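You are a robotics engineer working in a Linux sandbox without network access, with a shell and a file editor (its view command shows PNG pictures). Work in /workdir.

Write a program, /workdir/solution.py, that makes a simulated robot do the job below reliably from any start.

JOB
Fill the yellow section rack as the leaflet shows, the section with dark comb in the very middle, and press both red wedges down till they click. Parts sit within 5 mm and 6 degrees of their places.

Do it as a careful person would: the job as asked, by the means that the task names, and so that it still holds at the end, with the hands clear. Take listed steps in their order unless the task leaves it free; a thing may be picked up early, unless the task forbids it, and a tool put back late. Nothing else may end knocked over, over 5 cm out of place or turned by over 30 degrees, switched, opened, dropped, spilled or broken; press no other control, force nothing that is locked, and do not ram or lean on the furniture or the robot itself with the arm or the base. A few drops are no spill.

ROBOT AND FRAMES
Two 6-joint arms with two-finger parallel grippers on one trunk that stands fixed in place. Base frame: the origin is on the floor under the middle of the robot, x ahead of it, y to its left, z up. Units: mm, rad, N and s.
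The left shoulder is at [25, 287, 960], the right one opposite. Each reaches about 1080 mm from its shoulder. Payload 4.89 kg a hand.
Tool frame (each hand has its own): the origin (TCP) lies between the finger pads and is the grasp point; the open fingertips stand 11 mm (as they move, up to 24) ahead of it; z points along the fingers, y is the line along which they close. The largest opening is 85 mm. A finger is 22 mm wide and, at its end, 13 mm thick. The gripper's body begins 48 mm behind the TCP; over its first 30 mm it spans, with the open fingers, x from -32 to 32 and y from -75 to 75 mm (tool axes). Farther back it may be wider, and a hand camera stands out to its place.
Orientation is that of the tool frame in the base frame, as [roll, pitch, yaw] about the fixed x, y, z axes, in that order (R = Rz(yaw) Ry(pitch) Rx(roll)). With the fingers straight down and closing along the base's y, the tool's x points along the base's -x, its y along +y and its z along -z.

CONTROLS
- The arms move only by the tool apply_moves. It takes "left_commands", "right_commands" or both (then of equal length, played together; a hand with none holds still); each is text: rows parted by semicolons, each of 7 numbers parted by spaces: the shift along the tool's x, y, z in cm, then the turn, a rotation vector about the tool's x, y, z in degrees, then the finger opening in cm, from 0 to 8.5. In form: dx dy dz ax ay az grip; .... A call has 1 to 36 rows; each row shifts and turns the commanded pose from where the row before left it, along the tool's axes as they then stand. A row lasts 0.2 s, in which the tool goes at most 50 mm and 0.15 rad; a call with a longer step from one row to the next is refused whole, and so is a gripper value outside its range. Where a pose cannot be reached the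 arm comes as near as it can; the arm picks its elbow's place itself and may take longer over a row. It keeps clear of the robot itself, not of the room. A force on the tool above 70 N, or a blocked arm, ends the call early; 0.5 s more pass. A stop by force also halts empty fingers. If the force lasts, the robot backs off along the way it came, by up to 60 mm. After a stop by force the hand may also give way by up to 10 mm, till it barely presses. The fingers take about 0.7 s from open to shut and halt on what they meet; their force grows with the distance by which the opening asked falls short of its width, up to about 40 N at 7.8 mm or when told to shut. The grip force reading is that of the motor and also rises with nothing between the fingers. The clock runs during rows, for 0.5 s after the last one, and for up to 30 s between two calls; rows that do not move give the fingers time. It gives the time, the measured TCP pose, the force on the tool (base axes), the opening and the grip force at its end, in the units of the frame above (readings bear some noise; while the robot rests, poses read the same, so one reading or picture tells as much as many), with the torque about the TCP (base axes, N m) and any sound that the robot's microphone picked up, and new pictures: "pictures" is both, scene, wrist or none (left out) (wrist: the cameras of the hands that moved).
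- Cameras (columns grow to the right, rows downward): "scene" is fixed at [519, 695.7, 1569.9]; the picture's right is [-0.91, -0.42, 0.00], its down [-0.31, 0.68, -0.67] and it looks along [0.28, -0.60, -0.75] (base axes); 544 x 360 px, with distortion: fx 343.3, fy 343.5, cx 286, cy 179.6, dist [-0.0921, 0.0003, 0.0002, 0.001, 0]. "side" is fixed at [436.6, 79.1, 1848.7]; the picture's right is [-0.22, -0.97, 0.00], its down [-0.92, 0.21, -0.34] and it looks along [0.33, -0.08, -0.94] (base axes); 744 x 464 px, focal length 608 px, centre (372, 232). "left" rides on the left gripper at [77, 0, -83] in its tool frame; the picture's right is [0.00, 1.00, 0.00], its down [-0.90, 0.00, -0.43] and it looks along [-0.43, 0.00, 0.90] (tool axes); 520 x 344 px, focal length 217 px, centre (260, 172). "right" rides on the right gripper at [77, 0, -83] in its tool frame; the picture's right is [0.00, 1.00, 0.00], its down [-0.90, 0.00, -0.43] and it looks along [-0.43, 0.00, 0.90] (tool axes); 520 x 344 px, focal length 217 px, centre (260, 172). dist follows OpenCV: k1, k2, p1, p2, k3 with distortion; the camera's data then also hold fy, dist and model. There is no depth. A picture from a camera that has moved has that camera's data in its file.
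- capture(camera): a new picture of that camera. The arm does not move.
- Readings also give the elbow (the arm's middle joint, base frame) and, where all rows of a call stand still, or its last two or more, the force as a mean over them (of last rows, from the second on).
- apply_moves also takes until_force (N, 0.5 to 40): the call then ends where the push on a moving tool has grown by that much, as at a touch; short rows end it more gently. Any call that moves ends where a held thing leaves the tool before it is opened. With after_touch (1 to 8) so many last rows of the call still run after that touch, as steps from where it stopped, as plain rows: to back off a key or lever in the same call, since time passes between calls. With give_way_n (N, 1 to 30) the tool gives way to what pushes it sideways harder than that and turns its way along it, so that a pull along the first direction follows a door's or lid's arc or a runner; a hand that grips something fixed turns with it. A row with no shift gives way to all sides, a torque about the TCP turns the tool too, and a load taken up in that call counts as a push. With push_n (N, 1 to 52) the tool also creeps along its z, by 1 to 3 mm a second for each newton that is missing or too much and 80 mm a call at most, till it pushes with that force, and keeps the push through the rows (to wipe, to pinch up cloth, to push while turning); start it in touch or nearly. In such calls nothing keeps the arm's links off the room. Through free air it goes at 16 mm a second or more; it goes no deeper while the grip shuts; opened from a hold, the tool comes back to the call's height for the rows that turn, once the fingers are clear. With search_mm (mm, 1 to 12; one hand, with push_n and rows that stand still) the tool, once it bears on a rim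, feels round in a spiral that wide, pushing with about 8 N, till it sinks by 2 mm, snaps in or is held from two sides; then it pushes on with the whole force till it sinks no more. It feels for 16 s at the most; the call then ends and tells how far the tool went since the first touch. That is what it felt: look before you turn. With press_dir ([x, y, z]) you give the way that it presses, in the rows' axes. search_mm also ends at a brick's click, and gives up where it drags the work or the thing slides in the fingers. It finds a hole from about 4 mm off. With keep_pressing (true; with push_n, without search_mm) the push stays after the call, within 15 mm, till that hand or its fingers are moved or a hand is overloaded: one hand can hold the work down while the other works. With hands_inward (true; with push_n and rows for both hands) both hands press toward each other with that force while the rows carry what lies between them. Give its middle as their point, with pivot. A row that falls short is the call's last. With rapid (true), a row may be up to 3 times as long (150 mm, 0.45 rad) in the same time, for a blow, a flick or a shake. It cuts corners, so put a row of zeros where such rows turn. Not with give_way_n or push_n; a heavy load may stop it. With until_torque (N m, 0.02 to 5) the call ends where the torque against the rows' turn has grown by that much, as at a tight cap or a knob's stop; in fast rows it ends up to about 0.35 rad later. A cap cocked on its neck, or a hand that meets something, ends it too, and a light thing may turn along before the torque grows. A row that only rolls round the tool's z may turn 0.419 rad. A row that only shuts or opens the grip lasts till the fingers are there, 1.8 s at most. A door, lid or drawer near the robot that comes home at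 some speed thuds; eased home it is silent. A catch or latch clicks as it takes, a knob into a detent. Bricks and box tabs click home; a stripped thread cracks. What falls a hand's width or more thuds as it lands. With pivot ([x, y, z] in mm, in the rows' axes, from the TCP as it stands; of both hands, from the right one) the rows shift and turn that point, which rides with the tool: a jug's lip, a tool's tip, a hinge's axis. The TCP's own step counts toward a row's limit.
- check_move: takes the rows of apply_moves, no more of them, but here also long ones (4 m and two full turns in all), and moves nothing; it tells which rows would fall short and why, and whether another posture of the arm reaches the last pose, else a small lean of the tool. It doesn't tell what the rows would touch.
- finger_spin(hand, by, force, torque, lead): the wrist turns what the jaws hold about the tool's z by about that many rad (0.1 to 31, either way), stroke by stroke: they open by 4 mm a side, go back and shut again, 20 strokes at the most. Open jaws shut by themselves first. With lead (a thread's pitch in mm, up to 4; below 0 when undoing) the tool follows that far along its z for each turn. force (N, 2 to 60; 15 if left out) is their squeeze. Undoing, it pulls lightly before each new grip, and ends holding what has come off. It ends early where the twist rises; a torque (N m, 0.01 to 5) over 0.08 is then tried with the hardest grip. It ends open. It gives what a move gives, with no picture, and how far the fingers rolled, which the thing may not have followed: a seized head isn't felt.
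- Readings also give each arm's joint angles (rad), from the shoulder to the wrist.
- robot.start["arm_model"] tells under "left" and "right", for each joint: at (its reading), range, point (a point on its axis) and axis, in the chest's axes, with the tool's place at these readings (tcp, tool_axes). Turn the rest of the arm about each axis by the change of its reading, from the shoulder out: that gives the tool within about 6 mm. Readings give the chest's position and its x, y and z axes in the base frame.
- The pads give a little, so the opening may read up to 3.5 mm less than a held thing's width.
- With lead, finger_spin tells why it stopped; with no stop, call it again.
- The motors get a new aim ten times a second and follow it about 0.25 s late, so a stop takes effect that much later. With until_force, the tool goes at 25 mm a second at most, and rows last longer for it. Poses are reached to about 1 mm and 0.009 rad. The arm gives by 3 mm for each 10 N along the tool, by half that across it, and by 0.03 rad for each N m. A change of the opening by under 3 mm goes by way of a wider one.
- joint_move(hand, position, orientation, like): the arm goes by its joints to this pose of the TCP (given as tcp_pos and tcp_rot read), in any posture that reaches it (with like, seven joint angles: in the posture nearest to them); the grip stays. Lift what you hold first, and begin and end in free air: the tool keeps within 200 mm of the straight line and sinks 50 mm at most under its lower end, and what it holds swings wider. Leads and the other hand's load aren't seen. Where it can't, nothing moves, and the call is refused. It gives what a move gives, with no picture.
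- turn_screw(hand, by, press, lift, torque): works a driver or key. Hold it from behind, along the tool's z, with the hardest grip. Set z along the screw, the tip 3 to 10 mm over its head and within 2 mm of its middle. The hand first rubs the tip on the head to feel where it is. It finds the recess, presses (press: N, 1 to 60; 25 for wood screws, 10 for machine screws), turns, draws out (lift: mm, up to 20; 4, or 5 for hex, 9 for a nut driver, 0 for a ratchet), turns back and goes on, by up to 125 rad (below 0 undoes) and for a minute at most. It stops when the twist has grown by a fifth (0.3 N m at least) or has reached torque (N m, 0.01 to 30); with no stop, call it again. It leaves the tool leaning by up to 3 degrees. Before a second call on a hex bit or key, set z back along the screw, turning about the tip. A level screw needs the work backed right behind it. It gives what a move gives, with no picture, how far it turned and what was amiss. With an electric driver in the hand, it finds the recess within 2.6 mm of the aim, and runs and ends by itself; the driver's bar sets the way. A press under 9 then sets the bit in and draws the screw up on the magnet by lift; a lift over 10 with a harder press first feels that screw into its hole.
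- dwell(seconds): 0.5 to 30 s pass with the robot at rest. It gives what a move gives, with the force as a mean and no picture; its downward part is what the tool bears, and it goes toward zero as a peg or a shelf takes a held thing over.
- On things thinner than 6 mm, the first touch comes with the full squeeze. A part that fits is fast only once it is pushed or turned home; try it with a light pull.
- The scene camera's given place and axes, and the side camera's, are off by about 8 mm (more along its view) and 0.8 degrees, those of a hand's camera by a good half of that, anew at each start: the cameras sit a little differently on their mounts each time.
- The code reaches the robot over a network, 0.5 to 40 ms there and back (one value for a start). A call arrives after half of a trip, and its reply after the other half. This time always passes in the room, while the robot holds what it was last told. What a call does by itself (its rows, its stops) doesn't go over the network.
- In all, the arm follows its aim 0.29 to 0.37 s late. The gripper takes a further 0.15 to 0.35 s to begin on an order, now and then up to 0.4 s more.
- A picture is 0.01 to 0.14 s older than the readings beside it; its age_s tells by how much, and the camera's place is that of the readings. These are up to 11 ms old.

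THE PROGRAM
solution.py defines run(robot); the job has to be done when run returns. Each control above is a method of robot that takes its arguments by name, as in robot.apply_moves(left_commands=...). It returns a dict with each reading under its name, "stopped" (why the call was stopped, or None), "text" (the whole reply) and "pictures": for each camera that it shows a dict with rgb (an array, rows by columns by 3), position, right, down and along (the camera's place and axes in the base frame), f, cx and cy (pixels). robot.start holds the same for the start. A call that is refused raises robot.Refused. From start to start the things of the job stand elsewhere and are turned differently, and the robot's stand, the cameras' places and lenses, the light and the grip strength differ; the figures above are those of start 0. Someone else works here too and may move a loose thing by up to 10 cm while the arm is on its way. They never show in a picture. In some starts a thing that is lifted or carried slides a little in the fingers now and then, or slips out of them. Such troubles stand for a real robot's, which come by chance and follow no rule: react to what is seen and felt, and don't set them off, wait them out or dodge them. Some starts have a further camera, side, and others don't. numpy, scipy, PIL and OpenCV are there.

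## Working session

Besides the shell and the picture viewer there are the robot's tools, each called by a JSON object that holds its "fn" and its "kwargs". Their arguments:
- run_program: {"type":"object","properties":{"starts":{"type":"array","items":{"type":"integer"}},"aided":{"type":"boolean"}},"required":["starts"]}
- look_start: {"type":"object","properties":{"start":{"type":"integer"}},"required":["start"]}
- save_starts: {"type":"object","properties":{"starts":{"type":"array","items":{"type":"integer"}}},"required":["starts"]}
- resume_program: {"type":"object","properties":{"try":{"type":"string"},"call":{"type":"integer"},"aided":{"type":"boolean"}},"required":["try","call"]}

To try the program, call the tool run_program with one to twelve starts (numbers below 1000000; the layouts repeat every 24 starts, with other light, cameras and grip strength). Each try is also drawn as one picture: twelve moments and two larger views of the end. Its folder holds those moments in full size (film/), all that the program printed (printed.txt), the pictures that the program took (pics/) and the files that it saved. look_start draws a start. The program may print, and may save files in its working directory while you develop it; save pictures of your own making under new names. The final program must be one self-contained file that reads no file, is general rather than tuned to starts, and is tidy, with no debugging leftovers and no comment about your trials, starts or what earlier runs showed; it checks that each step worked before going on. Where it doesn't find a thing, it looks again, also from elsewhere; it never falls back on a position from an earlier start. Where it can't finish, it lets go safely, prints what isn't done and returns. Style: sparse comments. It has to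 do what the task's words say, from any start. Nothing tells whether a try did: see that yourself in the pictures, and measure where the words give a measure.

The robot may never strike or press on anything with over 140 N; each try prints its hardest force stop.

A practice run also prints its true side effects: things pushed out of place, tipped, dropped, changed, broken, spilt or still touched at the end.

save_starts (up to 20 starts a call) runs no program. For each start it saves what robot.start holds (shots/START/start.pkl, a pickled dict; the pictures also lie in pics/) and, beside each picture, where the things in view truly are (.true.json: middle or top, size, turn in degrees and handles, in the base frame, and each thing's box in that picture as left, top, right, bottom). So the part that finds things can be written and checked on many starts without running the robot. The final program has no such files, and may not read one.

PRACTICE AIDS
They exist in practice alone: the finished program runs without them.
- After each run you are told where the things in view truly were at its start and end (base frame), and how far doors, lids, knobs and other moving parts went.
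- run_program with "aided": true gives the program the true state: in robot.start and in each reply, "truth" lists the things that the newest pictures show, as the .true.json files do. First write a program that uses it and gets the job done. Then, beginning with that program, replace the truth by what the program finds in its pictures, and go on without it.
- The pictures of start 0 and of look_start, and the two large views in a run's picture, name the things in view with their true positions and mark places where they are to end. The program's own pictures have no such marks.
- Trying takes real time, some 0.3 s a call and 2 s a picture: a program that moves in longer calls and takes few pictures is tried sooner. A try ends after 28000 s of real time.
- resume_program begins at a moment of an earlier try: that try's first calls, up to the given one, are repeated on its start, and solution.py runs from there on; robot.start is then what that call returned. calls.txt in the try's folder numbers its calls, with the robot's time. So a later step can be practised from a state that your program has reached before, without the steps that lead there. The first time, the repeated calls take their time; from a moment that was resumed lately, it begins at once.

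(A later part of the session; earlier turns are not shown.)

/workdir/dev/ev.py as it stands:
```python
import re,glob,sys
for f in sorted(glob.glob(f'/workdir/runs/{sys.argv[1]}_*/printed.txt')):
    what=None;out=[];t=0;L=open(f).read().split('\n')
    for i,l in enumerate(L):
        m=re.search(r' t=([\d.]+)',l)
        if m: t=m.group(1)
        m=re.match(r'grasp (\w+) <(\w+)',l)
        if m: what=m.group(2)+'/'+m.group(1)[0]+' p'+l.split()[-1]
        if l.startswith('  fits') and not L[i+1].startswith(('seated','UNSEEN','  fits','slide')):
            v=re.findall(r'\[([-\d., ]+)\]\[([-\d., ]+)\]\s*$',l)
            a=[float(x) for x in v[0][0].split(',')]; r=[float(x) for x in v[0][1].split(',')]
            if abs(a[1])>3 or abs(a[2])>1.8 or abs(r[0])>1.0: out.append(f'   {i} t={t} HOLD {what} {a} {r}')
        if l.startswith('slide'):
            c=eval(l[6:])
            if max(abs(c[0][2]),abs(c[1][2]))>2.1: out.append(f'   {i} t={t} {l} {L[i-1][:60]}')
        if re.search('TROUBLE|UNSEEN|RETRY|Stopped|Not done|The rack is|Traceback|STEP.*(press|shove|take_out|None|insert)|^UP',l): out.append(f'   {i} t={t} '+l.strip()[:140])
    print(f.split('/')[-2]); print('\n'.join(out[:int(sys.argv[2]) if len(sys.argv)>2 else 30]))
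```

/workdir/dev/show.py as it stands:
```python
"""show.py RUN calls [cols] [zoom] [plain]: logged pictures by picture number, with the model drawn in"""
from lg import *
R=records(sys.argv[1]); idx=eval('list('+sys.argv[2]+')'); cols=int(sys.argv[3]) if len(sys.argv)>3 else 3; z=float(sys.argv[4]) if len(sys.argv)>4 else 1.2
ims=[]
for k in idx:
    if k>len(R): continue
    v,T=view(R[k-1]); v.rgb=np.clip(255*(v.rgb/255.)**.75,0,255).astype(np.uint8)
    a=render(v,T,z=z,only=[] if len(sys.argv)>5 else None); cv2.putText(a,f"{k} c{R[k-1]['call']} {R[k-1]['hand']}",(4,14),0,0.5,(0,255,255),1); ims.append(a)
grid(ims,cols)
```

{"fn": "run_program", "kwargs": {"starts": [100,101,102,103,104,105,106,107,108,109,110,111]}}

```text
start 100: the program ran to its end; ended at 1131 s after 635 calls; force stops 0; side effects: none; picture: runs/023_start100/film.png
truly, at the start (base frame, mm): section rack middle [731.0, 14.0, 789.0], turned -86.0 degrees; new section middle [661.0, 288.0, 794.0], turned -90.0 degrees; new section middle [755.0, 314.0, 794.0], turned -98.0 degrees; new section middle [837.0, 276.0, 794.0], turned -83.0 degrees; new section middle [965.0, 308.0, 794.0], turned -72.0 degrees; bait section middle [727.0, -382.0, 794.0], turned -53.0 degrees; new section middle [671.0, -252.0, 794.0], turned -89.0 degrees; new section middle [745.0, -248.0, 794.0], turned -92.0 degrees; new section middle [846.0, -294.0, 794.0], turned -85.0 degrees; new section middle [921.0, -204.0, 794.0], turned -85.0 degrees; slotted separator middle [927.0, 35.0, 790.0], turned -89.0 degrees; slotted separator middle [962.0, 36.0, 790.0], turned -89.0 degrees; follower board middle [890.0, 34.0, 791.0], turned -89.0 degrees; wedge middle [655.0, 441.0,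 794.0], turned -94.0 degrees; wedge middle [711.0, 437.0, 794.0], turned -94.0 degrees; wedge block middle [683.0, 439.0, 765.0], turned -94.0 degrees
truly, at the end (base frame, mm): section rack middle [733.0, 15.0, 789.0], turned -86.0 degrees; new section middle [790.0, 129.0, 802.0], turned -86.0 degrees; new section middle [799.0, 20.0, 802.0], turned -86.0 degrees; new section middle [738.0, 124.0, 802.0], turned -86.0 degrees; new section middle [686.0, 121.0, 802.0], turned -86.0 degrees; bait section middle [747.0, 15.0, 802.0], turned -86.0 degrees; new section middle [804.0, -89.0, 802.0], turned -86.0 degrees; new section middle [754.0, -93.0, 802.0], turned -86.0 degrees; new section middle [694.0, 13.0, 802.0], turned -86.0 degrees; new section middle [702.0, -95.0, 802.0], turned -86.0 degrees; slotted separator middle [772.0, 19.0, 793.0], turned -86.0 degrees; slotted separator middle [720.0, 16.0, 793.0], turned -86.0 degrees; follower board middle [664.0, 12.0, 793.0], turned -86.0 degrees; wedge middle [644.0, 95.0, 816.0], turned -86.0 degrees; wedge middle [656.0, -75.0, 816.0], turned -86.0 degrees; wedge block middle [683.0, 439.0, 765.0], turned -94.0 degrees

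start 101: the program ran to its end; ended at 706 s after 440 calls; force stops 0; side effects: none; picture: runs/023_start101/film.png
truly, at the start (base frame, mm): section rack middle [713.0, 36.0, 789.0], turned -88.0 degrees; new section middle [658.0, 317.0, 794.0], turned -85.0 degrees; new section middle [740.0, 297.0, 794.0], turned -92.0 degrees; new section middle [838.0, 289.0, 794.0], turned -87.0 degrees; new section middle [920.0, 278.0, 794.0], turned -91.0 degrees; bait section middle [829.0, -419.0, 794.0], turned -102.0 degrees; new section middle [639.0, -263.0, 794.0], turned -94.0 degrees; new section middle [753.0, -242.0, 794.0], turned -80.0 degrees; new section middle [838.0, -258.0, 794.0], turned -89.0 degrees; new section middle [925.0, -259.0, 794.0], turned -97.0 degrees; slotted separator middle [918.0, 17.0, 790.0], turned -101.0 degrees; slotted separator middle [952.0, 11.0, 790.0], turned -101.0 degrees; follower board middle [881.0, 25.0, 791.0], turned -101.0 degrees; wedge middle [749.0, 413.0, 794.0], turned -65.0 degrees; wedge middle [800.0, 437.0, 794.0], turned -65.0 degrees; wedge block middle [774.0, 425.0, 765.0], turned -65.0 degrees
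truly, at the end (base frame, mm): section rack middle [713.0, 36.0, 789.0], turned -88.0 degrees; new section middle [774.0, 148.0, 802.0], turned -88.0 degrees; new section middle [777.0, 40.0, 802.0], turned -88.0 degrees; new section middle [722.0, 144.0, 802.0], turned -88.0 degrees; new section middle [669.0, 144.0, 802.0], turned -88.0 degrees; bait section middle [726.0, 36.0, 802.0], turned -88.0 degrees; new section middle [781.0, -70.0, 802.0], turned -88.0 degrees; new section middle [731.0, -73.0, 802.0], turned -88.0 degrees; new section middle [673.0, 36.0, 802.0], turned -88.0 degrees; new section middle [678.0, -73.0, 802.0], turned -87.0 degrees; slotted separator middle [752.0, 37.0, 793.0], turned -88.0 degrees; slotted separator middle [700.0, 35.0, 793.0], turned -88.0 degrees; follower board middle [643.0, 32.0, 793.0], turned -88.0 degrees; wedge middle [627.0, 118.0, 816.0], turned -88.0 degrees; wedge middle [633.0, -52.0, 816.0], turned -88.0 degrees; wedge block middle [774.0, 425.0, 765.0], turned -65.0 degrees

start 102: the program ran to its end; ended at 937 s after 515 calls; force stops 0; side effects: none; picture: runs/023_start102/film.png
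truly, at the start (base frame, mm): section rack middle [732.0, 8.0, 789.0], turned -94.0 degrees; new section middle [664.0, 278.0, 794.0], turned -86.0 degrees; new section middle [740.0, 270.0, 794.0], turned -101.0 degrees; new section middle [833.0, 312.0, 794.0], turned -96.0 degrees; new section middle [945.0, 261.0, 794.0], turned -115.0 degrees; bait section middle [716.0, -421.0, 794.0], turned -106.0 degrees; new section middle [646.0, -291.0, 794.0], turned -90.0 degrees; new section middle [732.0, -279.0, 794.0], turned -88.0 degrees; new section middle [839.0, -257.0, 794.0], turned -90.0 degrees; new section middle [940.0, -262.0, 794.0], turned -88.0 degrees; slotted separator middle [929.0, -6.0, 790.0], turned -87.0 degrees; slotted separator middle [964.0, -4.0, 790.0], turned -87.0 degrees; follower board middle [892.0, -8.0, 791.0], turned -87.0 degrees; wedge middle [705.0, 438.0, 794.0], turned -82.0 degrees; wedge middle [761.0, 446.0, 794.0], turned -82.0 degrees; wedge block middle [733.0, 442.0, 765.0], turned -82.0 degrees
truly, at the end (base frame, mm): section rack middle [733.0, 8.0, 789.0], turned -94.0 degrees; new section middle [805.0, 112.0, 802.0], turned -94.0 degrees; new section middle [797.0, 4.0, 802.0], turned -94.0 degrees; new section middle [753.0, 115.0, 802.0], turned -94.0 degrees; new section middle [700.0, 120.0, 802.0], turned 86.0 degrees; bait section middle [746.0, 7.0, 802.0], turned -94.0 degrees; new section middle [789.0, -104.0, 802.0], turned -94.0 degrees; new section middle [737.0, -102.0, 802.0], turned -94.0 degrees; new section middle [693.0, 12.0, 802.0], turned -94.0 degrees; new section middle [686.0, -97.0, 802.0], turned -94.0 degrees; slotted separator middle [771.0, 5.0, 793.0], turned -94.0 degrees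; slotted separator middle [719.0, 9.0, 793.0], turned -94.0 degrees; follower board middle [662.0, 14.0, 793.0], turned -94.0 degrees; wedge middle [655.0, 98.0, 816.0], turned -94.0 degrees; wedge middle [644.0, -71.0, 816.0], turned -94.0 degrees; wedge block middle [733.0, 442.0, 765.0], turned -82.0 degrees

start 103: the program ran to its end; ended at 865 s after 509 calls; force stops 0; side effects: none; picture: runs/023_start103/film.png
truly, at the start (base frame, mm): section rack middle [725.0, 23.0, 789.0], turned -92.0 degrees; new section middle [633.0, 299.0, 794.0], turned -90.0 degrees; new section middle [735.0, 310.0, 794.0], turned -129.0 degrees; new section middle [839.0, 281.0, 794.0], turned -82.0 degrees; new section middle [935.0, 248.0, 794.0], turned -112.0 degrees; bait section middle [855.0, -393.0, 794.0], turned -74.0 degrees; new section middle [647.0, -241.0, 794.0], turned -87.0 degrees; new section middle [756.0, -253.0, 794.0], turned -92.0 degrees; new section middle [825.0, -232.0, 794.0], turned -87.0 degrees; new section middle [910.0, -242.0, 794.0], turned -86.0 degrees; slotted separator middle [926.0, -2.0, 790.0], turned -84.0 degrees; slotted separator middle [961.0, 1.0, 790.0], turned -84.0 degrees; follower board middle [889.0, -6.0, 791.0], turned -84.0 degrees; wedge middle [752.0, 444.0, 794.0], turned -53.0 degrees; wedge middle [797.0, 478.0, 794.0], turned -53.0 degrees
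truly, at the end (base frame, mm): section rack middle [725.0, 23.0, 789.0], turned -91.0 degrees; new section middle [793.0, 130.0, 802.0], turned -92.0 degrees; new section middle [790.0, 21.0, 802.0], turned -92.0 degrees; new section middle [741.0, 130.0, 802.0], turned -91.0 degrees; new section middle [690.0, 133.0, 802.0], turned -91.0 degrees; bait section middle [737.0, 22.0, 802.0], turned -91.0 degrees; new section middle [787.0, -88.0, 802.0], turned -91.0 degrees; new section middle [735.0, -87.0, 802.0], turned -91.0 degrees; new section middle [685.0, 23.0, 802.0], turned -92.0 degrees; new section middle [684.0, -85.0, 802.0], turned -91.0 degrees; slotted separator middle [764.0, 22.0, 793.0], turned -91.0 degrees; slotted separator middle [712.0, 25.0, 793.0], turned -91.0 degrees; follower board middle [654.0, 26.0, 793.0], turned -91.0 degrees; wedge middle [644.0, 110.0, 816.0], turned -92.0 degrees; wedge middle [640.0, -60.0, 816.0], turned -91.0 degrees; wedge block middle [774.0, 461.0, 765.0], turned -53.0 degrees

start 104: the program ran to its end; ended at 731 s after 442 calls; force stops 0; side effects: none; picture: runs/023_start104/film.png
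truly, at the start (base frame, mm): section rack middle [722.0, 18.0, 789.0], turned -87.0 degrees; new section middle [650.0, 327.0, 794.0], turned -94.0 degrees; new section middle [739.0, 322.0, 794.0], turned -106.0 degrees; new section middle [835.0, 308.0, 794.0], turned -101.0 degrees; new section middle [922.0, 338.0, 794.0], turned -86.0 degrees; bait section middle [804.0, -381.0, 794.0], turned -113.0 degrees; new section middle [675.0, -270.0, 794.0], turned -84.0 degrees; new section middle [745.0, -250.0, 794.0], turned -89.0 degrees; new section middle [811.0, -241.0, 794.0], turned -88.0 degrees; new section middle [928.0, -209.0, 794.0], turned -114.0 degrees; slotted separator middle [940.0, 41.0, 790.0], turned -77.0 degrees; slotted separator middle [974.0, 49.0, 790.0], turned -77.0 degrees; follower board middle [903.0, 33.0, 791.0], turned -77.0 degrees; wedge middle [703.0, 449.0, 794.0], turned -88.0 degrees; wedge middle [759.0, 451.0, 794.0], turned -88.0 degrees; wedge block middle [731.0, 450.0, 765.0], turned -88.0 degrees
truly, at the end (base frame, mm): section rack middle [722.0, 19.0, 789.0], turned -87.0 degrees; new section middle [782.0, 131.0, 802.0], turned -87.0 degrees; new section middle [787.0, 23.0, 802.0], turned -87.0 degrees; new section middle [729.0, 127.0, 802.0], turned -87.0 degrees; new section middle [676.0, 126.0, 802.0], turned -87.0 degrees; bait section middle [736.0, 18.0, 802.0], turned -87.0 degrees; new section middle [792.0, -86.0, 802.0], turned -87.0 degrees; new section middle [742.0, -90.0, 802.0], turned -87.0 degrees; new section middle [684.0, 17.0, 802.0], turned -87.0 degrees; new section middle [689.0, -92.0, 802.0], turned -87.0 degrees; slotted separator middle [761.0, 22.0, 793.0], turned -87.0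 degrees; slotted separator middle [709.0, 17.0, 793.0], turned -87.0 degrees; follower board middle [652.0, 17.0, 793.0], turned -87.0 degrees; wedge middle [634.0, 99.0, 816.0], turned -87.0 degrees; wedge middle [644.0, -71.0, 816.0], turned -87.0 degrees; wedge block middle [731.0, 450.0, 765.0], turned -88.0 degrees

start 105: the program ran to its end; ended at 791 s after 489 calls; force stops 0; side effects: none; picture: runs/023_start105/film.png
truly, at the start (base frame, mm): section rack middle [729.0, 6.0, 789.0], turned -89.0 degrees; new section middle [642.0, 304.0, 794.0], turned -97.0 degrees; new section middle [736.0, 271.0, 794.0], turned -116.0 degrees; new section middle [839.0, 293.0, 794.0], turned -96.0 degrees; new section middle [955.0, 296.0, 794.0], turned -63.0 degrees; bait section middle [780.0, -435.0, 794.0], turned -53.0 degrees; new section middle [659.0, -297.0, 794.0], turned -82.0 degrees; new section middle [740.0, -256.0, 794.0], turned -92.0 degrees; new section middle [811.0, -256.0, 794.0], turned -88.0 degrees; new section middle [903.0, -290.0, 794.0], turned -103.0 degrees; slotted separator middle [948.0, 16.0, 790.0], turned -93.0 degrees; slotted separator middle [983.0, 14.0, 790.0], turned -93.0 degrees; follower board middle [910.0, 18.0, 791.0], turned -93.0 degrees; wedge middle [801.0, 441.0, 794.0], turned -118.0 degrees; wedge middle [850.0, 414.0, 794.0], turned -118.0 degrees; wedge block middle [826.0, 427.0, 765.0], turned -118.0 degrees
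truly, at the end (base frame, mm): section rack middle [729.0, 6.0, 789.0], turned -89.0 degrees; new section middle [792.0, 116.0, 802.0], turned -89.0 degrees; new section middle [793.0, 6.0, 802.0], turned -89.0 degrees; new section middle [741.0, 115.0, 802.0], turned -89.0 degrees; new section middle [688.0, 115.0, 802.0], turned -89.0 degrees; bait section middle [741.0, 6.0, 802.0], turned -90.0 degrees; new section middle [794.0, -102.0, 802.0], turned -89.0 degrees; new section middle [741.0, -103.0, 802.0], turned -89.0 degrees; new section middle [690.0, 7.0, 802.0], turned -89.0 degrees; new section middle [691.0, -102.0, 802.0], turned -89.0 degrees; slotted separator middle [767.0, 6.0, 793.0], turned -89.0 degrees; slotted separator middle [715.0, 7.0, 793.0], turned -89.0 degrees; follower board middle [658.0, 3.0, 793.0], turned -89.0 degrees; wedge middle [644.0, 90.0, 816.0], turned -89.0 degrees; wedge middle [646.0, -80.0, 816.0], turned -90.0 degrees; wedge block middle [826.0, 427.0, 765.0], turned -118.0 degrees

start 106: the program ran to its end; ended at 888 s after 521 calls; force stops 0; side effects: none; picture: runs/023_start106/film.png
truly, at the start (base frame, mm): section rack middle [726.0, 34.0, 789.0], turned -91.0 degrees; new section middle [644.0, 299.0, 794.0], turned -86.0 degrees; new section middle [737.0, 297.0, 794.0], turned -103.0 degrees; new section middle [842.0, 334.0, 794.0], turned -85.0 degrees; new section middle [962.0, 292.0, 794.0], turned -108.0 degrees; bait section middle [760.0, -426.0, 794.0], turned -122.0 degrees; new section middle [652.0, -255.0, 794.0], turned -80.0 degrees; new section middle [754.0, -265.0, 794.0], turned -96.0 degrees; new section middle [841.0, -266.0, 794.0], turned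 -94.0 degrees; new section middle [931.0, -272.0, 794.0], turned -84.0 degrees; slotted separator middle [918.0, 21.0, 790.0], turned -101.0 degrees; slotted separator middle [953.0, 14.0, 790.0], turned -101.0 degrees; follower board middle [882.0, 28.0, 791.0], turned -101.0 degrees; wedge middle [714.0, 475.0, 794.0], turned -102.0 degrees; wedge middle [768.0, 462.0, 794.0], turned -102.0 degrees; wedge block middle [741.0, 468.0, 765.0], turned -102.0 degrees
truly, at the end (base frame, mm): section rack middle [726.0, 35.0, 789.0], turned -91.0 degrees; new section middle [793.0, 143.0, 802.0], turned -91.0 degrees; new section middle [791.0, 35.0, 802.0], turned -91.0 degrees; new section middle [740.0, 143.0, 802.0], turned -91.0 degrees; new section middle [688.0, 145.0, 802.0], turned -91.0 degrees; bait section middle [739.0, 33.0, 802.0], turned -91.0 degrees; new section middle [788.0, -75.0, 802.0], turned -91.0 degrees; new section middle [737.0, -75.0, 802.0], turned -91.0 degrees; new section middle [686.0, 36.0, 802.0], turned -91.0 degrees; new section middle [685.0, -73.0, 802.0], turned -91.0 degrees; slotted separator middle [765.0, 33.0, 793.0], turned -91.0 degrees; slotted separator middle [713.0, 35.0, 793.0], turned -91.0 degrees; follower board middle [656.0, 37.0, 793.0], turned -91.0 degrees; wedge middle [644.0, 121.0, 816.0], turned -91.0 degrees; wedge middle [641.0, -49.0, 816.0], turned -91.0 degrees; wedge block middle [741.0, 468.0, 765.0], turned -102.0 degrees

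start 107: the program ran to its end; ended at 704 s after 400 calls; force stops 0; side effects: none; picture: runs/023_start107/film.png
truly, at the start (base frame, mm): section rack middle [710.0, 3.0, 789.0], turned -89.0 degrees; new section middle [662.0, 288.0, 794.0], turned -89.0 degrees; new section middle [749.0, 277.0, 794.0], turned -81.0 degrees; new section middle [846.0, 309.0, 794.0], turned -87.0 degrees; new section middle [948.0, 317.0, 794.0], turned -87.0 degrees; bait section middle [745.0, -415.0, 794.0], turned -63.0 degrees; new section middle [629.0, -246.0, 794.0], turned -88.0 degrees; new section middle [728.0, -260.0, 794.0], turned -87.0 degrees; new section middle [815.0, -265.0, 794.0], turned -78.0 degrees; new section middle [905.0, -311.0, 794.0], turned -106.0 degrees; slotted separator middle [940.0, 20.0, 790.0], turned -100.0 degrees; slotted separator middle [975.0, 14.0, 790.0], turned -100.0 degrees; follower board middle [903.0, 27.0, 791.0], turned -100.0 degrees; wedge middle [702.0, 456.0, 794.0], turned -118.0 degrees; wedge middle [751.0, 430.0, 794.0], turned -118.0 degrees; wedge block middle [727.0, 443.0, 765.0], turned -118.0 degrees
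truly, at the end (base frame, mm): section rack middle [712.0, 3.0, 789.0], turned -90.0 degrees; new section middle [775.0, 113.0, 802.0], turned -90.0 degrees; new section middle [776.0, 5.0, 802.0], turned -90.0 degrees; new section middle [723.0, 112.0, 802.0], turned -90.0 degrees; new section middle [673.0, 112.0, 802.0], turned -90.0 degrees; bait section middle [725.0, 2.0, 802.0], turned -90.0 degrees; new section middle [777.0, -106.0, 802.0], turned -90.0 degrees; new section middle [725.0, -106.0, 802.0], turned -90.0 degrees; new section middle [673.0, 4.0, 802.0], turned -90.0 degrees; new section middle [673.0, -106.0, 802.0], turned -89.0 degrees; slotted separator middle [750.0, 4.0, 793.0], turned -90.0 degrees; slotted separator middle [699.0, 3.0, 793.0], turned -90.0 degrees; follower board middle [642.0, 1.0, 793.0], turned -89.0 degrees; wedge middle [628.0, 88.0, 816.0], turned -90.0 degrees; wedge middle [629.0, -82.0, 816.0], turned -90.0 degrees; wedge block middle [727.0, 443.0, 765.0], turned -118.0 degrees

start 108: the program ran to its end; ended at 664 s after 419 calls; force stops 0; side effects: none; picture: runs/023_start108/film.png
truly, at the start (base frame, mm): section rack middle [711.0, 9.0, 789.0], turned -91.0 degrees; new section middle [678.0, 279.0, 794.0], turned -91.0 degrees; new section middle [759.0, 286.0, 794.0], turned -82.0 degrees; new section middle [831.0, 291.0, 794.0], turned -91.0 degrees; new section middle [904.0, 337.0, 794.0], turned -91.0 degrees; bait section middle [833.0, -417.0, 794.0], turned -114.0 degrees; new section middle [668.0, -242.0, 794.0], turned -94.0 degrees; new section middle [737.0, -267.0, 794.0], turned -91.0 degrees; new section middle [826.0, -285.0, 794.0], turned -77.0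 degrees; new section middle [948.0, -241.0, 794.0], turned -94.0 degrees; slotted separator middle [897.0, 6.0, 790.0], turned -82.0 degrees; slotted separator middle [932.0, 11.0, 790.0], turned -82.0 degrees; follower board middle [860.0, 1.0, 791.0], turned -82.0 degrees; wedge middle [713.0, 481.0, 794.0], turned -120.0 degrees; wedge middle [762.0, 453.0, 794.0], turned -120.0 degrees; wedge block middle [738.0, 467.0, 765.0], turned -120.0 degrees
truly, at the end (base frame, mm): section rack middle [710.0, 8.0, 789.0], turned -91.0 degrees; new section middle [776.0, 117.0, 802.0], turned -91.0 degrees; new section middle [775.0, 8.0, 802.0], turned -91.0 degrees; new section middle [724.0, 116.0, 802.0], turned -91.0 degrees; new section middle [671.0, 118.0, 802.0], turned -91.0 degrees; bait section middle [723.0, 7.0, 802.0], turned -91.0 degrees; new section middle [774.0, -100.0, 802.0], turned -90.0 degrees; new section middle [721.0, -101.0, 802.0], turned -91.0 degrees; new section middle [671.0, 9.0, 802.0], turned -90.0 degrees; new section middle [670.0, -99.0, 802.0], turned -91.0 degrees; slotted separator middle [749.0, 7.0, 793.0], turned -91.0 degrees; slotted separator middle [697.0, 8.0, 793.0], turned -90.0 degrees; follower board middle [641.0, 10.0, 793.0], turned -90.0 degrees; wedge middle [628.0, 94.0, 816.0], turned -91.0 degrees; wedge middle [626.0, -76.0, 816.0], turned -91.0 degrees; wedge block middle [738.0, 467.0, 765.0], turned -120.0 degrees

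start 109: the program ran to its end; ended at 726 s after 459 calls; force stops 0; side effects: none; picture: runs/023_start109/film.png
truly, at the start (base frame, mm): section rack middle [711.0, 36.0, 789.0], turned -92.0 degrees; new section middle [661.0, 295.0, 794.0], turned -87.0 degrees; new section middle [757.0, 290.0, 794.0], turned -97.0 degrees; new section middle [845.0, 316.0, 794.0], turned -96.0 degrees; new section middle [944.0, 316.0, 794.0], turned -87.0 degrees; bait section middle [849.0, -387.0, 794.0], turned -79.0 degrees; new section middle [658.0, -284.0, 794.0], turned -98.0 degrees; new section middle [758.0, -257.0, 794.0], turned -86.0 degrees; new section middle [837.0, -246.0, 794.0], turned -88.0 degrees; new section middle [942.0, -251.0, 794.0], turned -66.0 degrees; slotted separator middle [895.0, 10.0, 790.0], turned -93.0 degrees; slotted separator middle [929.0, 9.0, 790.0], turned -93.0 degrees; follower board middle [857.0, 12.0, 791.0], turned -93.0 degrees; wedge middle [653.0, 407.0, 794.0], turned -68.0 degrees; wedge middle [705.0, 429.0, 794.0], turned -68.0 degrees
truly, at the end (base frame, mm): section rack middle [712.0, 35.0, 789.0], turned -92.0 degrees; new section middle [780.0, 142.0, 802.0], turned -92.0 degrees; new section middle [777.0, 33.0, 802.0], turned -92.0 degrees; new section middle [728.0, 143.0, 802.0], turned -92.0 degrees; new section middle [676.0, 145.0, 802.0], turned -92.0 degrees; bait section middle [726.0, 34.0, 802.0], turned -92.0 degrees; new section middle [774.0, -76.0, 802.0], turned -92.0 degrees; new section middle [722.0, -74.0, 802.0], turned -92.0 degrees; new section middle [672.0, 37.0, 802.0], turned -92.0 degrees; new section middle [670.0, -72.0, 802.0], turned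 -92.0 degrees; slotted separator middle [751.0, 35.0, 793.0], turned -92.0 degrees; slotted separator middle [698.0, 35.0, 793.0], turned -92.0 degrees; follower board middle [641.0, 39.0, 793.0], turned -92.0 degrees; wedge middle [631.0, 122.0, 816.0], turned -91.0 degrees; wedge middle [626.0, -48.0, 816.0], turned -92.0 degrees; wedge block middle [679.0, 418.0, 765.0], turned -68.0 degrees

start 110: the program ran to its end; ended at 787 s after 459 calls; force stops 0; side effects: none; picture: runs/023_start110/film.png
truly, at the start (base frame, mm): section rack middle [719.0, 12.0, 789.0], turned -86.0 degrees; new section middle [666.0, 281.0, 794.0], turned -83.0 degrees; new section middle [738.0, 297.0, 794.0], turned -87.0 degrees; new section middle [824.0, 294.0, 794.0], turned -91.0 degrees; new section middle [944.0, 315.0, 794.0], turned -99.0 degrees; bait section middle [735.0, -388.0, 794.0], turned -107.0 degrees; new section middle [651.0, -265.0, 794.0], turned -84.0 degrees; new section middle [743.0, -243.0, 794.0], turned -96.0 degrees; new section middle [839.0, -299.0, 794.0], turned -78.0 degrees; new section middle [915.0, -256.0, 794.0], turned -94.0 degrees; slotted separator middle [909.0, 9.0, 790.0], turned -93.0 degrees; slotted separator middle [944.0, 7.0, 790.0], turned -93.0 degrees; follower board middle [872.0, 11.0, 791.0], turned -93.0 degrees; wedge middle [700.0, 436.0, 794.0], turned -117.0 degrees; wedge middle [750.0, 411.0, 794.0], turned -117.0 degrees
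truly, at the end (base frame, mm): section rack middle [719.0, 11.0, 789.0], turned -86.0 degrees; new section middle [776.0, 125.0, 802.0], turned -86.0 degrees; new section middle [784.0, 17.0, 802.0], turned -86.0 degrees; new section middle [724.0, 121.0, 802.0], turned -86.0 degrees; new section middle [671.0, 118.0, 802.0], turned -86.0 degrees; bait section middle [733.0, 12.0, 802.0], turned -86.0 degrees; new section middle [792.0, -92.0, 802.0], turned -86.0 degrees; new section middle [738.0, -96.0, 802.0], turned -86.0 degrees; new section middle [678.0, 10.0, 802.0], turned -86.0 degrees; new section middle [687.0, -99.0, 802.0], turned -86.0 degrees; slotted separator middle [758.0, 14.0, 793.0], turned -86.0 degrees; slotted separator middle [705.0, 10.0, 793.0], turned -86.0 degrees; follower board middle [647.0, 7.0, 793.0], turned -86.0 degrees; wedge middle [630.0, 90.0, 816.0], turned -86.0 degrees; wedge middle [642.0, -79.0, 816.0], turned -86.0 degrees; wedge block middle [725.0, 424.0, 765.0], turned -117.0 degrees

start 111: the program ran to its end; ended at 761 s after 460 calls; force stops 0; side effects: none; picture: runs/023_start111/film.png
truly, at the start (base frame, mm): section rack middle [718.0, 29.0, 789.0], turned -90.0 degrees; new section middle [641.0, 288.0, 794.0], turned -81.0 degrees; new section middle [717.0, 301.0, 794.0], turned -92.0 degrees; new section middle [806.0, 348.0, 794.0], turned -117.0 degrees; new section middle [915.0, 311.0, 794.0], turned -85.0 degrees; bait section middle [774.0, -427.0, 794.0], turned -71.0 degrees; new section middle [660.0, -257.0, 794.0], turned -88.0 degrees; new section middle [746.0, -236.0, 794.0], turned -83.0 degrees; new section middle [834.0, -249.0, 794.0], turned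 -102.0 degrees; new section middle [935.0, -285.0, 794.0], turned -90.0 degrees; slotted separator middle [946.0, 19.0, 790.0], turned -93.0 degrees; slotted separator middle [981.0, 17.0, 790.0], turned -93.0 degrees; follower board middle [909.0, 21.0, 791.0], turned -93.0 degrees; wedge middle [645.0, 438.0, 794.0], turned -102.0 degrees; wedge middle [700.0, 426.0, 794.0], turned -102.0 degrees; wedge block middle [673.0, 432.0, 765.0], turned -102.0 degrees
truly, at the end (base frame, mm): section rack middle [718.0, 29.0, 789.0], turned -90.0 degrees; new section middle [782.0, 139.0, 802.0], turned -90.0 degrees; new section middle [783.0, 31.0, 802.0], turned -90.0 degrees; new section middle [730.0, 138.0, 802.0], turned -90.0 degrees; new section middle [677.0, 138.0, 802.0], turned -90.0 degrees; bait section middle [731.0, 29.0, 802.0], turned -89.0 degrees; new section middle [783.0, -79.0, 802.0], turned -90.0 degrees; new section middle [732.0, -80.0, 802.0], turned -90.0 degrees; new section middle [678.0, 30.0, 802.0], turned -90.0 degrees; new section middle [678.0, -80.0, 802.0], turned -90.0 degrees; slotted separator middle [757.0, 28.0, 793.0], turned -90.0 degrees; slotted separator middle [704.0, 29.0, 793.0], turned -90.0 degrees; follower board middle [647.0, 29.0, 793.0], turned -90.0 degrees; wedge middle [634.0, 114.0, 816.0], turned -90.0 degrees; wedge middle [635.0, -56.0, 816.0], turned -91.0 degrees; wedge block middle [673.0, 432.0, 765.0], turned -102.0 degrees
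```

```bash
cd /workdir; python3 dev/ev.py 023 | cut -c1-170
```

```text
023_start100
   69 t=84.2 HOLD section/l p0.0 [0.1, -0.7, -7.3] [-0.06, -0.13, -0.18]
   240 t=252.2 UNSEEN section 0.57 131 [64.9, -0.5, 16.9][-0.11, -0.05, -0.51]
   246 t=252.2 UNSEEN separator 0.41 764 [39.1, 2.3, 41.3][-0.21, 0.18, -0.15]
   247 t=252.2 STEP separator after row 1 not down press 2
   267 t=290.2 UNSEEN section 0.56 135 [64.9, -0.5, 16.9][-0.11, -0.05, -0.51]
   273 t=290.2 UNSEEN separator 0.39 728 [39.1, 2.3, 41.3][-0.21, 0.18, -0.15]
   286 t=306.0 UNSEEN section 0.53 142 [64.9, -0.5, 16.9][-0.11, -0.05, -0.51]
   292 t=306.0 UNSEEN separator 0.43 712 [39.1, 2.3, 41.3][-0.21, 0.18, -0.15]
   293 t=306.0 STEP separator after row 1 not down press 3
   314 t=345.4 UNSEEN section 0.58 130 [64.9, -0.5, 16.9][-0.11, -0.05, -0.51]
   320 t=345.4 UNSEEN separator 0.42 782 [39.1, 2.3, 41.3][-0.21, 0.18, -0.15]
   333 t=361.1 UNSEEN section 0.57 148 [64.9, -0.5, 16.9][-0.11, -0.05, -0.51]
   339 t=361.1 UNSEEN separator 0.46 776 [39.1, 2.3, 41.3][-0.21, 0.18, -0.15]
   340 t=361.1 STEP separator after row 1 not down take_out 4
   350 t=381.5 TROUBLE the fingers did not close on a separator
   365 t=393.1 UNSEEN section 0.63 124 [64.9, -0.5, 16.9][-0.11, -0.05, -0.51]
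   371 t=393.1 UNSEEN separator 0.45 828 [39.1, 2.3, 41.3][-0.21, 0.18, -0.15]
   424 t=461.6 UNSEEN section 0.6 130 [64.9, -0.5, 16.9][-0.11, -0.05, -0.51]
   430 t=461.6 UNSEEN separator 0.43 768 [39.1, 2.3, 41.3][-0.21, 0.18, -0.15]
   431 t=461.6 STEP separator after row 1 not down take_out 5
   440 t=481.1 TROUBLE the fingers did not close on a separator
   455 t=492.9 UNSEEN section 0.61 129 [64.9, -0.5, 16.9][-0.11, -0.05, -0.51]
   461 t=492.9 UNSEEN separator 0.4 774 [39.1, 2.3, 41.3][-0.21, 0.18, -0.15]
   516 t=562.5 UNSEEN section 0.54 142 [64.9, -0.5, 16.9][-0.11, -0.05, -0.51]
   522 t=562.5 UNSEEN separator 0.42 773 [39.1, 2.3, 41.3][-0.21, 0.18, -0.15]
   523 t=562.5 STEP separator after row 1 not down None 6
   570 t=625.5 HOLD section/r p0.0 [0.5, 0.1, -16.2] [-0.24, 0.01, 0.08]
   628 t=686.7 TROUBLE no separator was found
   812 t=863.4 STEP section 1 of row 3 off to the side shove 2
   887 t=945.6 HOLD section/r p0.0 [0.2, 0.3, -3.3] [0.02, 0.11, 0.12]
023_start101
   323 t=365.9 HOLD separator/r p15.0 [0.0, 50.1, -0.3] [-0.05, -0.04, -0.02]
   674 t=706.0 The rack is filled and both wedges have clicked.
023_start102
   420 t=474.9 TROUBLE the section left the fingers
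   450 t=487.4 UNSEEN section 0.36 385 [-39.4, 109.1, 18.0][0.0, 0.0, 0.0]
   582 t=705.9 HOLD section/r p0.0 [-0.4, -0.0, -3.3] [-0.04, 0.13, 0.07]
   639 t=778.2 HOLD follower/r p15.0 [0.2, -2.3, -20.3] [0.17, -0.1, 0.01]
   714 t=851.9 HOLD wedge/l p0.0 [1.7, -0.3, -0.3] [1.05, 0.44, 0.14]
   758 t=909.0 UNSEEN wedge 0.58 106 [-83.6, -85.0, 24.5][0.0, 0.0, 0.0]
   825 t=937.3 The rack is filled and both wedges have clicked.
023_start103
   617 t=663.0 UNSEEN wedge 0.57 358 [-86.0, 83.7, 30.3][-0.43, -0.58, -0.87]
   618 t=663.0 STEP left wedge not down press 2
   654 t=687.9 UNSEEN wedge 0.56 358 [-86.0, 83.7, 30.3][-0.43, -0.58, -0.87]
   684 t=698.3 UNSEEN wedge 0.58 354 [-86.0, 83.7, 30.3][-0.43, -0.58, -0.87]
   685 t=698.3 STEP left wedge not down press 3
   722 t=724.1 UNSEEN wedge 0.58 360 [-86.0, 83.7, 30.3][-0.43, -0.58, -0.87]
   752 t=734.7 UNSEEN wedge 0.57 357 [-86.0, 83.7, 30.3][-0.43, -0.58, -0.87]
   753 t=734.7 STEP left wedge not down press 4
   789 t=760.0 UNSEEN wedge 0.52 357 [-86.0, 83.7, 30.3][-0.43, -0.58, -0.87]
   819 t=770.8 UNSEEN wedge 0.57 361 [-86.0, 83.7, 30.3][-0.43, -0.58, -0.87]
   820 t=770.8 STEP left wedge not down press 5
   861 t=800.2 UNSEEN wedge 0.56 356 [-86.0, 83.7, 30.3][-0.43, -0.58, -0.87]
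   891 t=811.0 UNSEEN wedge 0.59 359 [-86.0, 83.7, 30.3][-0.43, -0.58, -0.87]
   892 t=811.0 STEP left wedge not down None 6
   950 t=858.4 UNSEEN wedge 0.57 367 [-86.0, 83.7, 30.3][-0.43, -0.58, -0.87]
   954 t=864.8 Not done: left wedge not down.
023_start104
   423 t=477.2 HOLD section/l p0.0 [-0.5, 0.6, -7.2] [0.0, -1.11, -0.17]
   626 t=703.1 HOLD wedge/l p0.0 [0.1, -0.2, -3.0] [0.07, -0.04, -0.26]
   670 t=731.5 The rack is filled and both wedges have clicked.
023_start105
   103 t=125.8 HOLD section/l p0.0 [-0.1, 0.3, -5.3] [-0.06, -0.02, -0.06]
   286 t=307.1 STEP section 1 of row 2 off to the side shove 2
   488 t=531.2 HOLD section/l p4.0 [-0.1, -0.4, -6.1] [0.13, -0.01, -0.16]
   522 t=569.0 HOLD section/r p0.0 [-0.7, 0.1, -3.3] [-0.04, -0.09, -0.27]
   588 t=646.0 HOLD follower/l p15.0 [0.2, -1.3, -5.6] [4.25, -0.12, -0.02]
   709 t=766.2 UNSEEN wedge 0.56 103 [-83.6, -85.0, 24.5][0.0, 0.0, 0.0]
   775 t=791.4 The rack is filled and both wedges have clicked.
023_start106
   417 t=465.1 TROUBLE the section left the fingers
   527 t=573.6 STEP section 1 of row 3 off to the side shove 3
   611 t=651.0 STEP section 2 of row 3 off to the side shove 2
   695 t=751.8 HOLD follower/l p15.0 [0.2, -0.2, -4.6] [3.03, -0.1, -0.02]
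   845 t=888.0 The rack is filled and both wedges have clicked.
023_start107
   233 t=275.3 HOLD section/r p0.0 [1.0, 0.0, -2.7] [-0.07, 0.49, 0.06]
   482 t=572.4 HOLD follower/r p15.0 [0.2, 1.1, -3.6] [-2.49, -0.07, 0.02]
   621 t=703.9 The rack is filled and both wedges have clicked.
023_start108
   128 t=149.9 HOLD section/r p0.0 [-1.3, 0.1, -8.2] [0.21, -0.68, 0.2]
   268 t=286.4 HOLD section/r p0.0 [-1.3, 0.9, -7.1] [-0.38, -0.26, -0.17]
   563 t=592.8 HOLD wedge/l p0.0 [0.5, -0.4, -7.1] [0.07, -0.09, -0.06]
   649 t=664.4 The rack is filled and both wedges have clicked.
023_start109
   240 t=257.7 slide [[-0.1, -0.8, 2.7], [-0.0, -0.7, -1.7]]   fits [(0.79)] 266 [0.0, 0.4, 0.5][-0.74, -0.0, -0.0]
   688 t=726.0 The rack is filled and both wedges have clicked.
023_start110
   487 t=543.7 STEP section 2 of row 3 off to the side shove 2
   718 t=787.3 The rack is filled and both wedges have clicked.
023_start111
   457 t=494.9 STEP section 1 of row 3 off to the side shove 2
   718 t=761.4 The rack is filled and both wedges have clicked.
```

```bash
cd /workdir; sed -n 205,292p runs/023_start100/printed.txt | cut -c1-175 | grep -v "^feel"
```

```text
   [136 l t=225.8 n=3  p=[768.1, 54.6, 920.0] r=[-14.54, 13.8, 93.41] F=[0.0, -0.6, -1.2] M=[0.03, 0.01, 0.02] w=2.8 g=18.2  ]
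   [137 l t=227.2 n=4  p=[768.1, 54.5, 920.0] r=[-14.54, 13.8, 93.41] F=[-0.3, -0.6, -0.5] M=[0.04, 0.0, 0.03] w=2.8 g=17.6  ]
   [138 l t=228.3 n=3  p=[767.2, 53.6, 917.7] r=[-14.66, 13.67, 93.33] F=[1.6, -0.8, -0.8] M=[0.01, -0.07, -0.02] w=3.0 g=17.9  ]
   [139 l t=229.8 n=4  p=[767.2, 53.6, 917.7] r=[-14.66, 13.67, 93.33] F=[0.9, 0.6, -0.4] M=[0.01, -0.1, -0.07] w=3.0 g=18.0  ]
   [140 l t=230.9 n=3  p=[767.1, 54.4, 915.7] r=[-14.63, 13.71, 93.43] F=[0.3, 0.0, -1.3] M=[0.04, -0.01, -0.01] w=3.0 g=17.7  ]
   [141 l t=232.3 n=4  p=[767.1, 54.3, 915.7] r=[-14.63, 13.71, 93.43] F=[1.0, 0.2, -0.8] M=[-0.01, -0.04, -0.03] w=3.0 g=17.6  ]
   [142 picture 30 right]
  fits [(0.71)] 266 [0.0, -3.0, -0.2][-0.04, -0.0, 0.0]
slide [[0.2, -3.1, -0.2], [0.2, -3.1, -0.5]]
   [143 l t=234.3 n=6 5 p=[767.6, 57.8, 905.8] r=[-15.87, 15.38, 93.19] F=[-0.2, -0.2, 0.7] M=[0.0, -0.01, 0.02] w=3.0 g=18.4  ]
   [144 l t=236.1 n=6 5 p=[767.6, 56.7, 883.5] r=[-15.87, 15.38, 93.19] F=[0.4, -0.5, 0.0] M=[0.03, -0.01, -0.01] w=3.0 g=17.9  ]
   [145 l t=237.5 n=2  p=[767.6, 56.7, 883.5] r=[-15.87, 15.38, 93.19] F=[0.0, 1.0, 0.9] M=[-0.04, -0.04, 0.0] w=12.1 g=0.1  ]
   [146 l t=238.9 n=4  p=[766.9, 57.9, 939.8] r=[-15.87, 15.38, 93.19] F=[0.4, -0.7, 1.6] M=[-0.02, 0.0, 0.0] w=12.1 g=0.1  ]
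   [147 picture 31 left]
   [148 picture 32 right]
confirm 2 <rack [731.7, 15.0, 838.0][0.0, 0.0, 4.14] sup=0.92/613>
  fits [(0.69)] 422 [-0.4, -0.4, 1.7][-0.05, 0.14, 0.02]
  fits [(0.69), (0.5), (0.46), (0.56), (0.48), (0.44), (0.43), (0.74), (0.77)] 429 [0.2, 2.3, 42.3][-0.21, 0.18, -0.15]
seated separator 0.77 429 [39.1, 2.3, 41.3][-0.21, 0.18, -0.15]
   [149 r t=242.8 n=10  p=[559.5, -378.6, 1050.4] r=[0.32, -0.11, 0.09] F=[0.5, -0.1, 0.5] M=[0.0, 0.0, -0.01] w=84.7 g=0.1  ]
   [150 l t=247.4 n=20  p=[601.2, 160.4, 997.1] r=[-6.22, -44.91, -14.55] F=[-0.7, 0.2, 0.6] M=[0.01, -0.01, 0.0] w=85.2 g=0.0  ]
   [151 picture 33 left]
   [152 l t=250.3 n=11  p=[751.7, 86.0, 943.1] r=[-0.16, 7.79, 3.69] F=[0.0, 0.1, 0.3] M=[-0.01, -0.01, 0.03] w=85.2 g=0.1  ]
   [153 picture 34 left]
   [154 l t=252.2 n=6  p=[760.4, -53.1, 941.9] r=[-0.51, 8.3, 4.22] F=[-0.3, -0.6, -1.3] M=[0.03, 0.01, 0.03] w=85.2 g=0.0  ]
   [155 picture 35 left]
confirm 3 <rack [731.6, 15.5, 838.0][0.0, 0.0, 4.11] sup=0.90/1015>
  fits [(0.73)] 125 [0.5, 1.5, 0.7][0.27, -0.67, -0.39]
  fits [(0.73), (0.74), (0.5), (0.4), (0.45), (0.29), (0.22), (0.3), (0.25), (0.47), (0.44), (0.74), (0.31)] 125 [0.5, 1.5, 0.7][0.27, -0.67, -0.39]
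seated section 0.73 125 [65.5, 110.0, 18.0][-0.2, -0.08, -0.33]
  fits [(0.48)] 139 [1.4, 0.5, 0.4][1.0, 0.25, 1.33]
  fits [(0.48), (0.45), (0.53), (0.25), (0.21), (0.33), (0.27), (0.22), (0.3), (0.29), (0.3), (0.57), (0.43)] 131 [3.4, 1.1, 0.5][0.1, -0.2, 1.41]
UNSEEN section 0.57 131 [64.9, -0.5, 16.9][-0.11, -0.05, -0.51]
  fits [(0.61)] 174 [1.4, -0.5, 2.0][-0.96, 3.9, -0.32]
  fits [(0.61), (0.67), (0.71), (0.3), (0.24), (0.44), (0.41), (0.26), (0.2), (0.28), (0.55), (0.6), (0.18)] 131 [0.9, -0.6, 1.2][-0.38, -0.51, 0.35]
seated section 0.71 131 [66.5, -109.2, 18.1][0.15, 0.03, 0.7]
  fits [(0.41)] 764 [-1.8, -0.7, -1.4][0.38, -1.25, -0.34]
  fits [(0.41), (0.3), (0.29), (0.27), (0.27), (0.23), (0.2), (0.35), (0.39)] 764 [-1.8, -0.7, -1.4][0.38, -1.25, -0.34]
UNSEEN separator 0.41 764 [39.1, 2.3, 41.3][-0.21, 0.18, -0.15]
STEP separator after row 1 not down press 2
   [156 l t=263.9 n=15  p=[760.2, 20.4, 956.9] r=[0.07, -0.07, -85.69] F=[0.1, 0.0, 0.4] M=[0.02, -0.01, 0.03] w=0.0 g=18.4  ]
   [157 l t=265.5 n=5  p=[759.2, 19.6, 917.2] r=[0.07, -0.07, -85.69] F=[-0.6, 0.0, 0.8] M=[-0.01, 0.0, 0.01] w=0.0 g=18.3  ]
   [158 l t=266.5 n=2 4 p=[759.3, 20.5, 912.3] r=[0.07, -0.07, -85.69] F=[0.2, 0.3, -0.1] M=[-0.02, -0.01, 0.01] w=0.0 g=19.0  ]
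   [159 l t=274.3 n=55 6 p=[760.2, 19.8, 875.3] r=[-0.03, 0.03, -85.69] F=[0.3, 0.7, 0.1] M=[-0.02, -0.01, 0.0] w=0.0 g=18.5  ]
   [160 l t=278.7 n=55 6 p=[760.7, 19.6, 860.0] r=[0.17, -0.15, -85.69] F=[-0.2, 0.5, 4.9] M=[0.04, -0.02, -0.03] w=0.0 g=18.8  ]
   [161 l t=279.9 n=3  p=[760.3, 19.6, 861.7] r=[0.07, -0.07, -85.69] F=[0.3, 0.0, -0.2] M=[0.02, -0.02, 0.02] w=0.0 g=18.7  ]
   [162 l t=282.1 n=8  p=[759.5, 18.6, 957.2] r=[0.07, -0.07, -85.69] F=[-0.6, 0.3, -0.2] M=[-0.01, 0.0, -0.02] w=0.0 g=18.5  ]
   [163 l t=285.5 n=14  p=[601.5, 163.5, 998.3] r=[-6.36, -44.9, -15.11] F=[-0.5, 0.4, 0.2] M=[-0.01, -0.02, 0.0] w=85.3 g=0.0  ]
   [164 picture 36 left]
   [165 l t=288.4 n=11  p=[750.7, 87.5, 941.9] r=[-0.2, 8.08, 4.09] F=[-0.8, 1.5, -0.5] M=[0.0, 0.01, 0.02] w=85.3 g=0.1  ]
   [166 picture 37 left]
   [167 l t=290.2 n=6  p=[759.7, -52.8, 940.0] r=[-0.2, 8.08, 4.09] F=[0.5, 1.0, -0.5] M=[-0.02, -0.03, 0.0] w=85.3 g=0.1  ]
   [168 picture 38 left]
confirm 3 <rack [731.7, 15.4, 838.0][0.0, 0.0, 4.11] sup=0.87/1005>
  fits [(0.7)] 120 [0.1, 0.3, -0.4][0.1, -0.02, 0.16]
  fits [(0.7), (0.56), (0.59), (0.5), (0.44), (0.18), (0.29), (0.29), (0.23), (0.5), (0.45), (0.7), (0.33)] 120 [0.1, 0.3, -0.4][0.1, -0.02, 0.16]
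seated section 0.7 120 [65.6, 110.3, 17.6][-0.1, -0.11, -0.17]
  fits [(0.56)] 135 [2.5, 1.4, 0.1][-0.2, -0.3, 1.28]
  fits [(0.56), (0.52), (0.49), (0.24), (0.27), (0.26), (0.14), (0.2), (0.19), (0.25), (0.32), (0.53), (0.42)] 135 [2.5, 1.4, 0.1][-0.2, -0.3, 1.28]
UNSEEN section 0.56 135 [64.9, -0.5, 16.9][-0.11, -0.05, -0.51]
  fits [(0.59)] 177 [1.3, 0.0, 0.1][-0.47, 4.2, -1.98]
  fits [(0.59), (0.67), (0.28), (0.32), (0.27), (0.44), (0.38), (0.24), (0.17), (0.21), (0.56), (0.72)] 133 [1.0, 0.1, -0.4][0.01, 0.69, -0.83]
seated section 0.72 133 [67.5, -109.1, 17.7][0.16, 0.72, -0.12]
  fits [(0.39)] 728 [-0.5, -2.6, -1.1][0.28, -0.2, 0.09]
  fits [(0.39), (0.28), (0.28), (0.28), (0.26), (0.23), (0.2), (0.35), (0.45)] 728 [-0.5, -2.6, -1.1][0.28, -0.2, 0.09]
UNSEEN separator 0.39 728 [39.1, 2.3, 41.3][-0.21, 0.18, -0.15]
   [169 l t=301.2 n=11  p=[602.1, 161.5, 1000.0] r=[-6.39, -44.66, -14.82] F=[0.3, -0.2, -1.4] M=[-0.01, 0.01, 0.01] w=85.3 g=0.0  ]
   [170 picture 39 left]
   [171 l t=304.1 n=11  p=[752.0, 86.9, 942.0] r=[-0.16, 7.68, 3.8] F=[0.7, 0.1, -0.1] M=[0.0, -0.02, -0.01] w=85.3 g=0.0  ]
   [172 picture 40 left]
   [173 l t=306.0 n=6  p=[761.3, -53.0, 941.5] r=[0.01, 8.14, 4.3] F=[0.3, 0.1, -0.1] M=[0.04, -0.01, -0.02] w=85.3 g=0.1  ]
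   [174 picture 41 left]
confirm 3 <rack [731.6, 15.4, 838.0][0.0, 0.0, 4.21] sup=0.90/1010>
  fits [(0.76)] 142 [-0.6, -0.2, 0.7][-0.06, 0.22, 0.25]
  fits [(0.76), (0.61), (0.73), (0.4), (0.45), (0.18), (0.29), (0.24), (0.22), (0.74), (0.4), (0.77), (0.33)] 142 [-0.6, -0.2, 0.7][-0.06, 0.22, 0.25]
seated section 0.76 142 [65.0, 110.1, 18.3][-0.16, 0.11, 0.08]
  fits [(0.53)] 142 [1.1, 1.0, 0.5][0.54, -0.11, 0.55]
  fits [(0.53), (0.44), (0.51), (0.3), (0.21), (0.23), (0.16), (0.19), (0.2), (0.27), (0.27), (0.56), (0.39)] 142 [1.1, 1.0, 0.5][0.54, -0.11, 0.55]
UNSEEN section 0.53 142 [64.9, -0.5, 16.9][-0.11, -0.05, -0.51]
  fits [(0.68)] 180 [-1.4, 0.1, 0.9][-0.48, 2.89, -0.33]
  fits [(0.68), (0.51), (0.67), (0.36), (0.28), (0.54), (0.31), (0.24), (0.11), (0.19), (0.65), (0.66), (0.16)] 180 [-1.4, 0.1, 0.9][-0.48, 2.89, -0.33]
seated section 0.68 180 [66.1, -109.0, 18.6][-0.31, 3.62, -0.44]
  fits [(0.34)] 768 [-1.4, -2.3, -0.6][0.45, -0.41, 0.13]
  fits [(0.34), (0.25), (0.27), (0.27), (0.25), (0.25), (0.21), (0.26), (0.43)] 712 [-1.2, -1.2, 43.3][0.15, -1.1, 0.12]
```

```bash
cd /workdir/dev; python3 show.py 023_start100 "[31,32,33,34]" 2 1.5 plain
```

```text
(no output)
```

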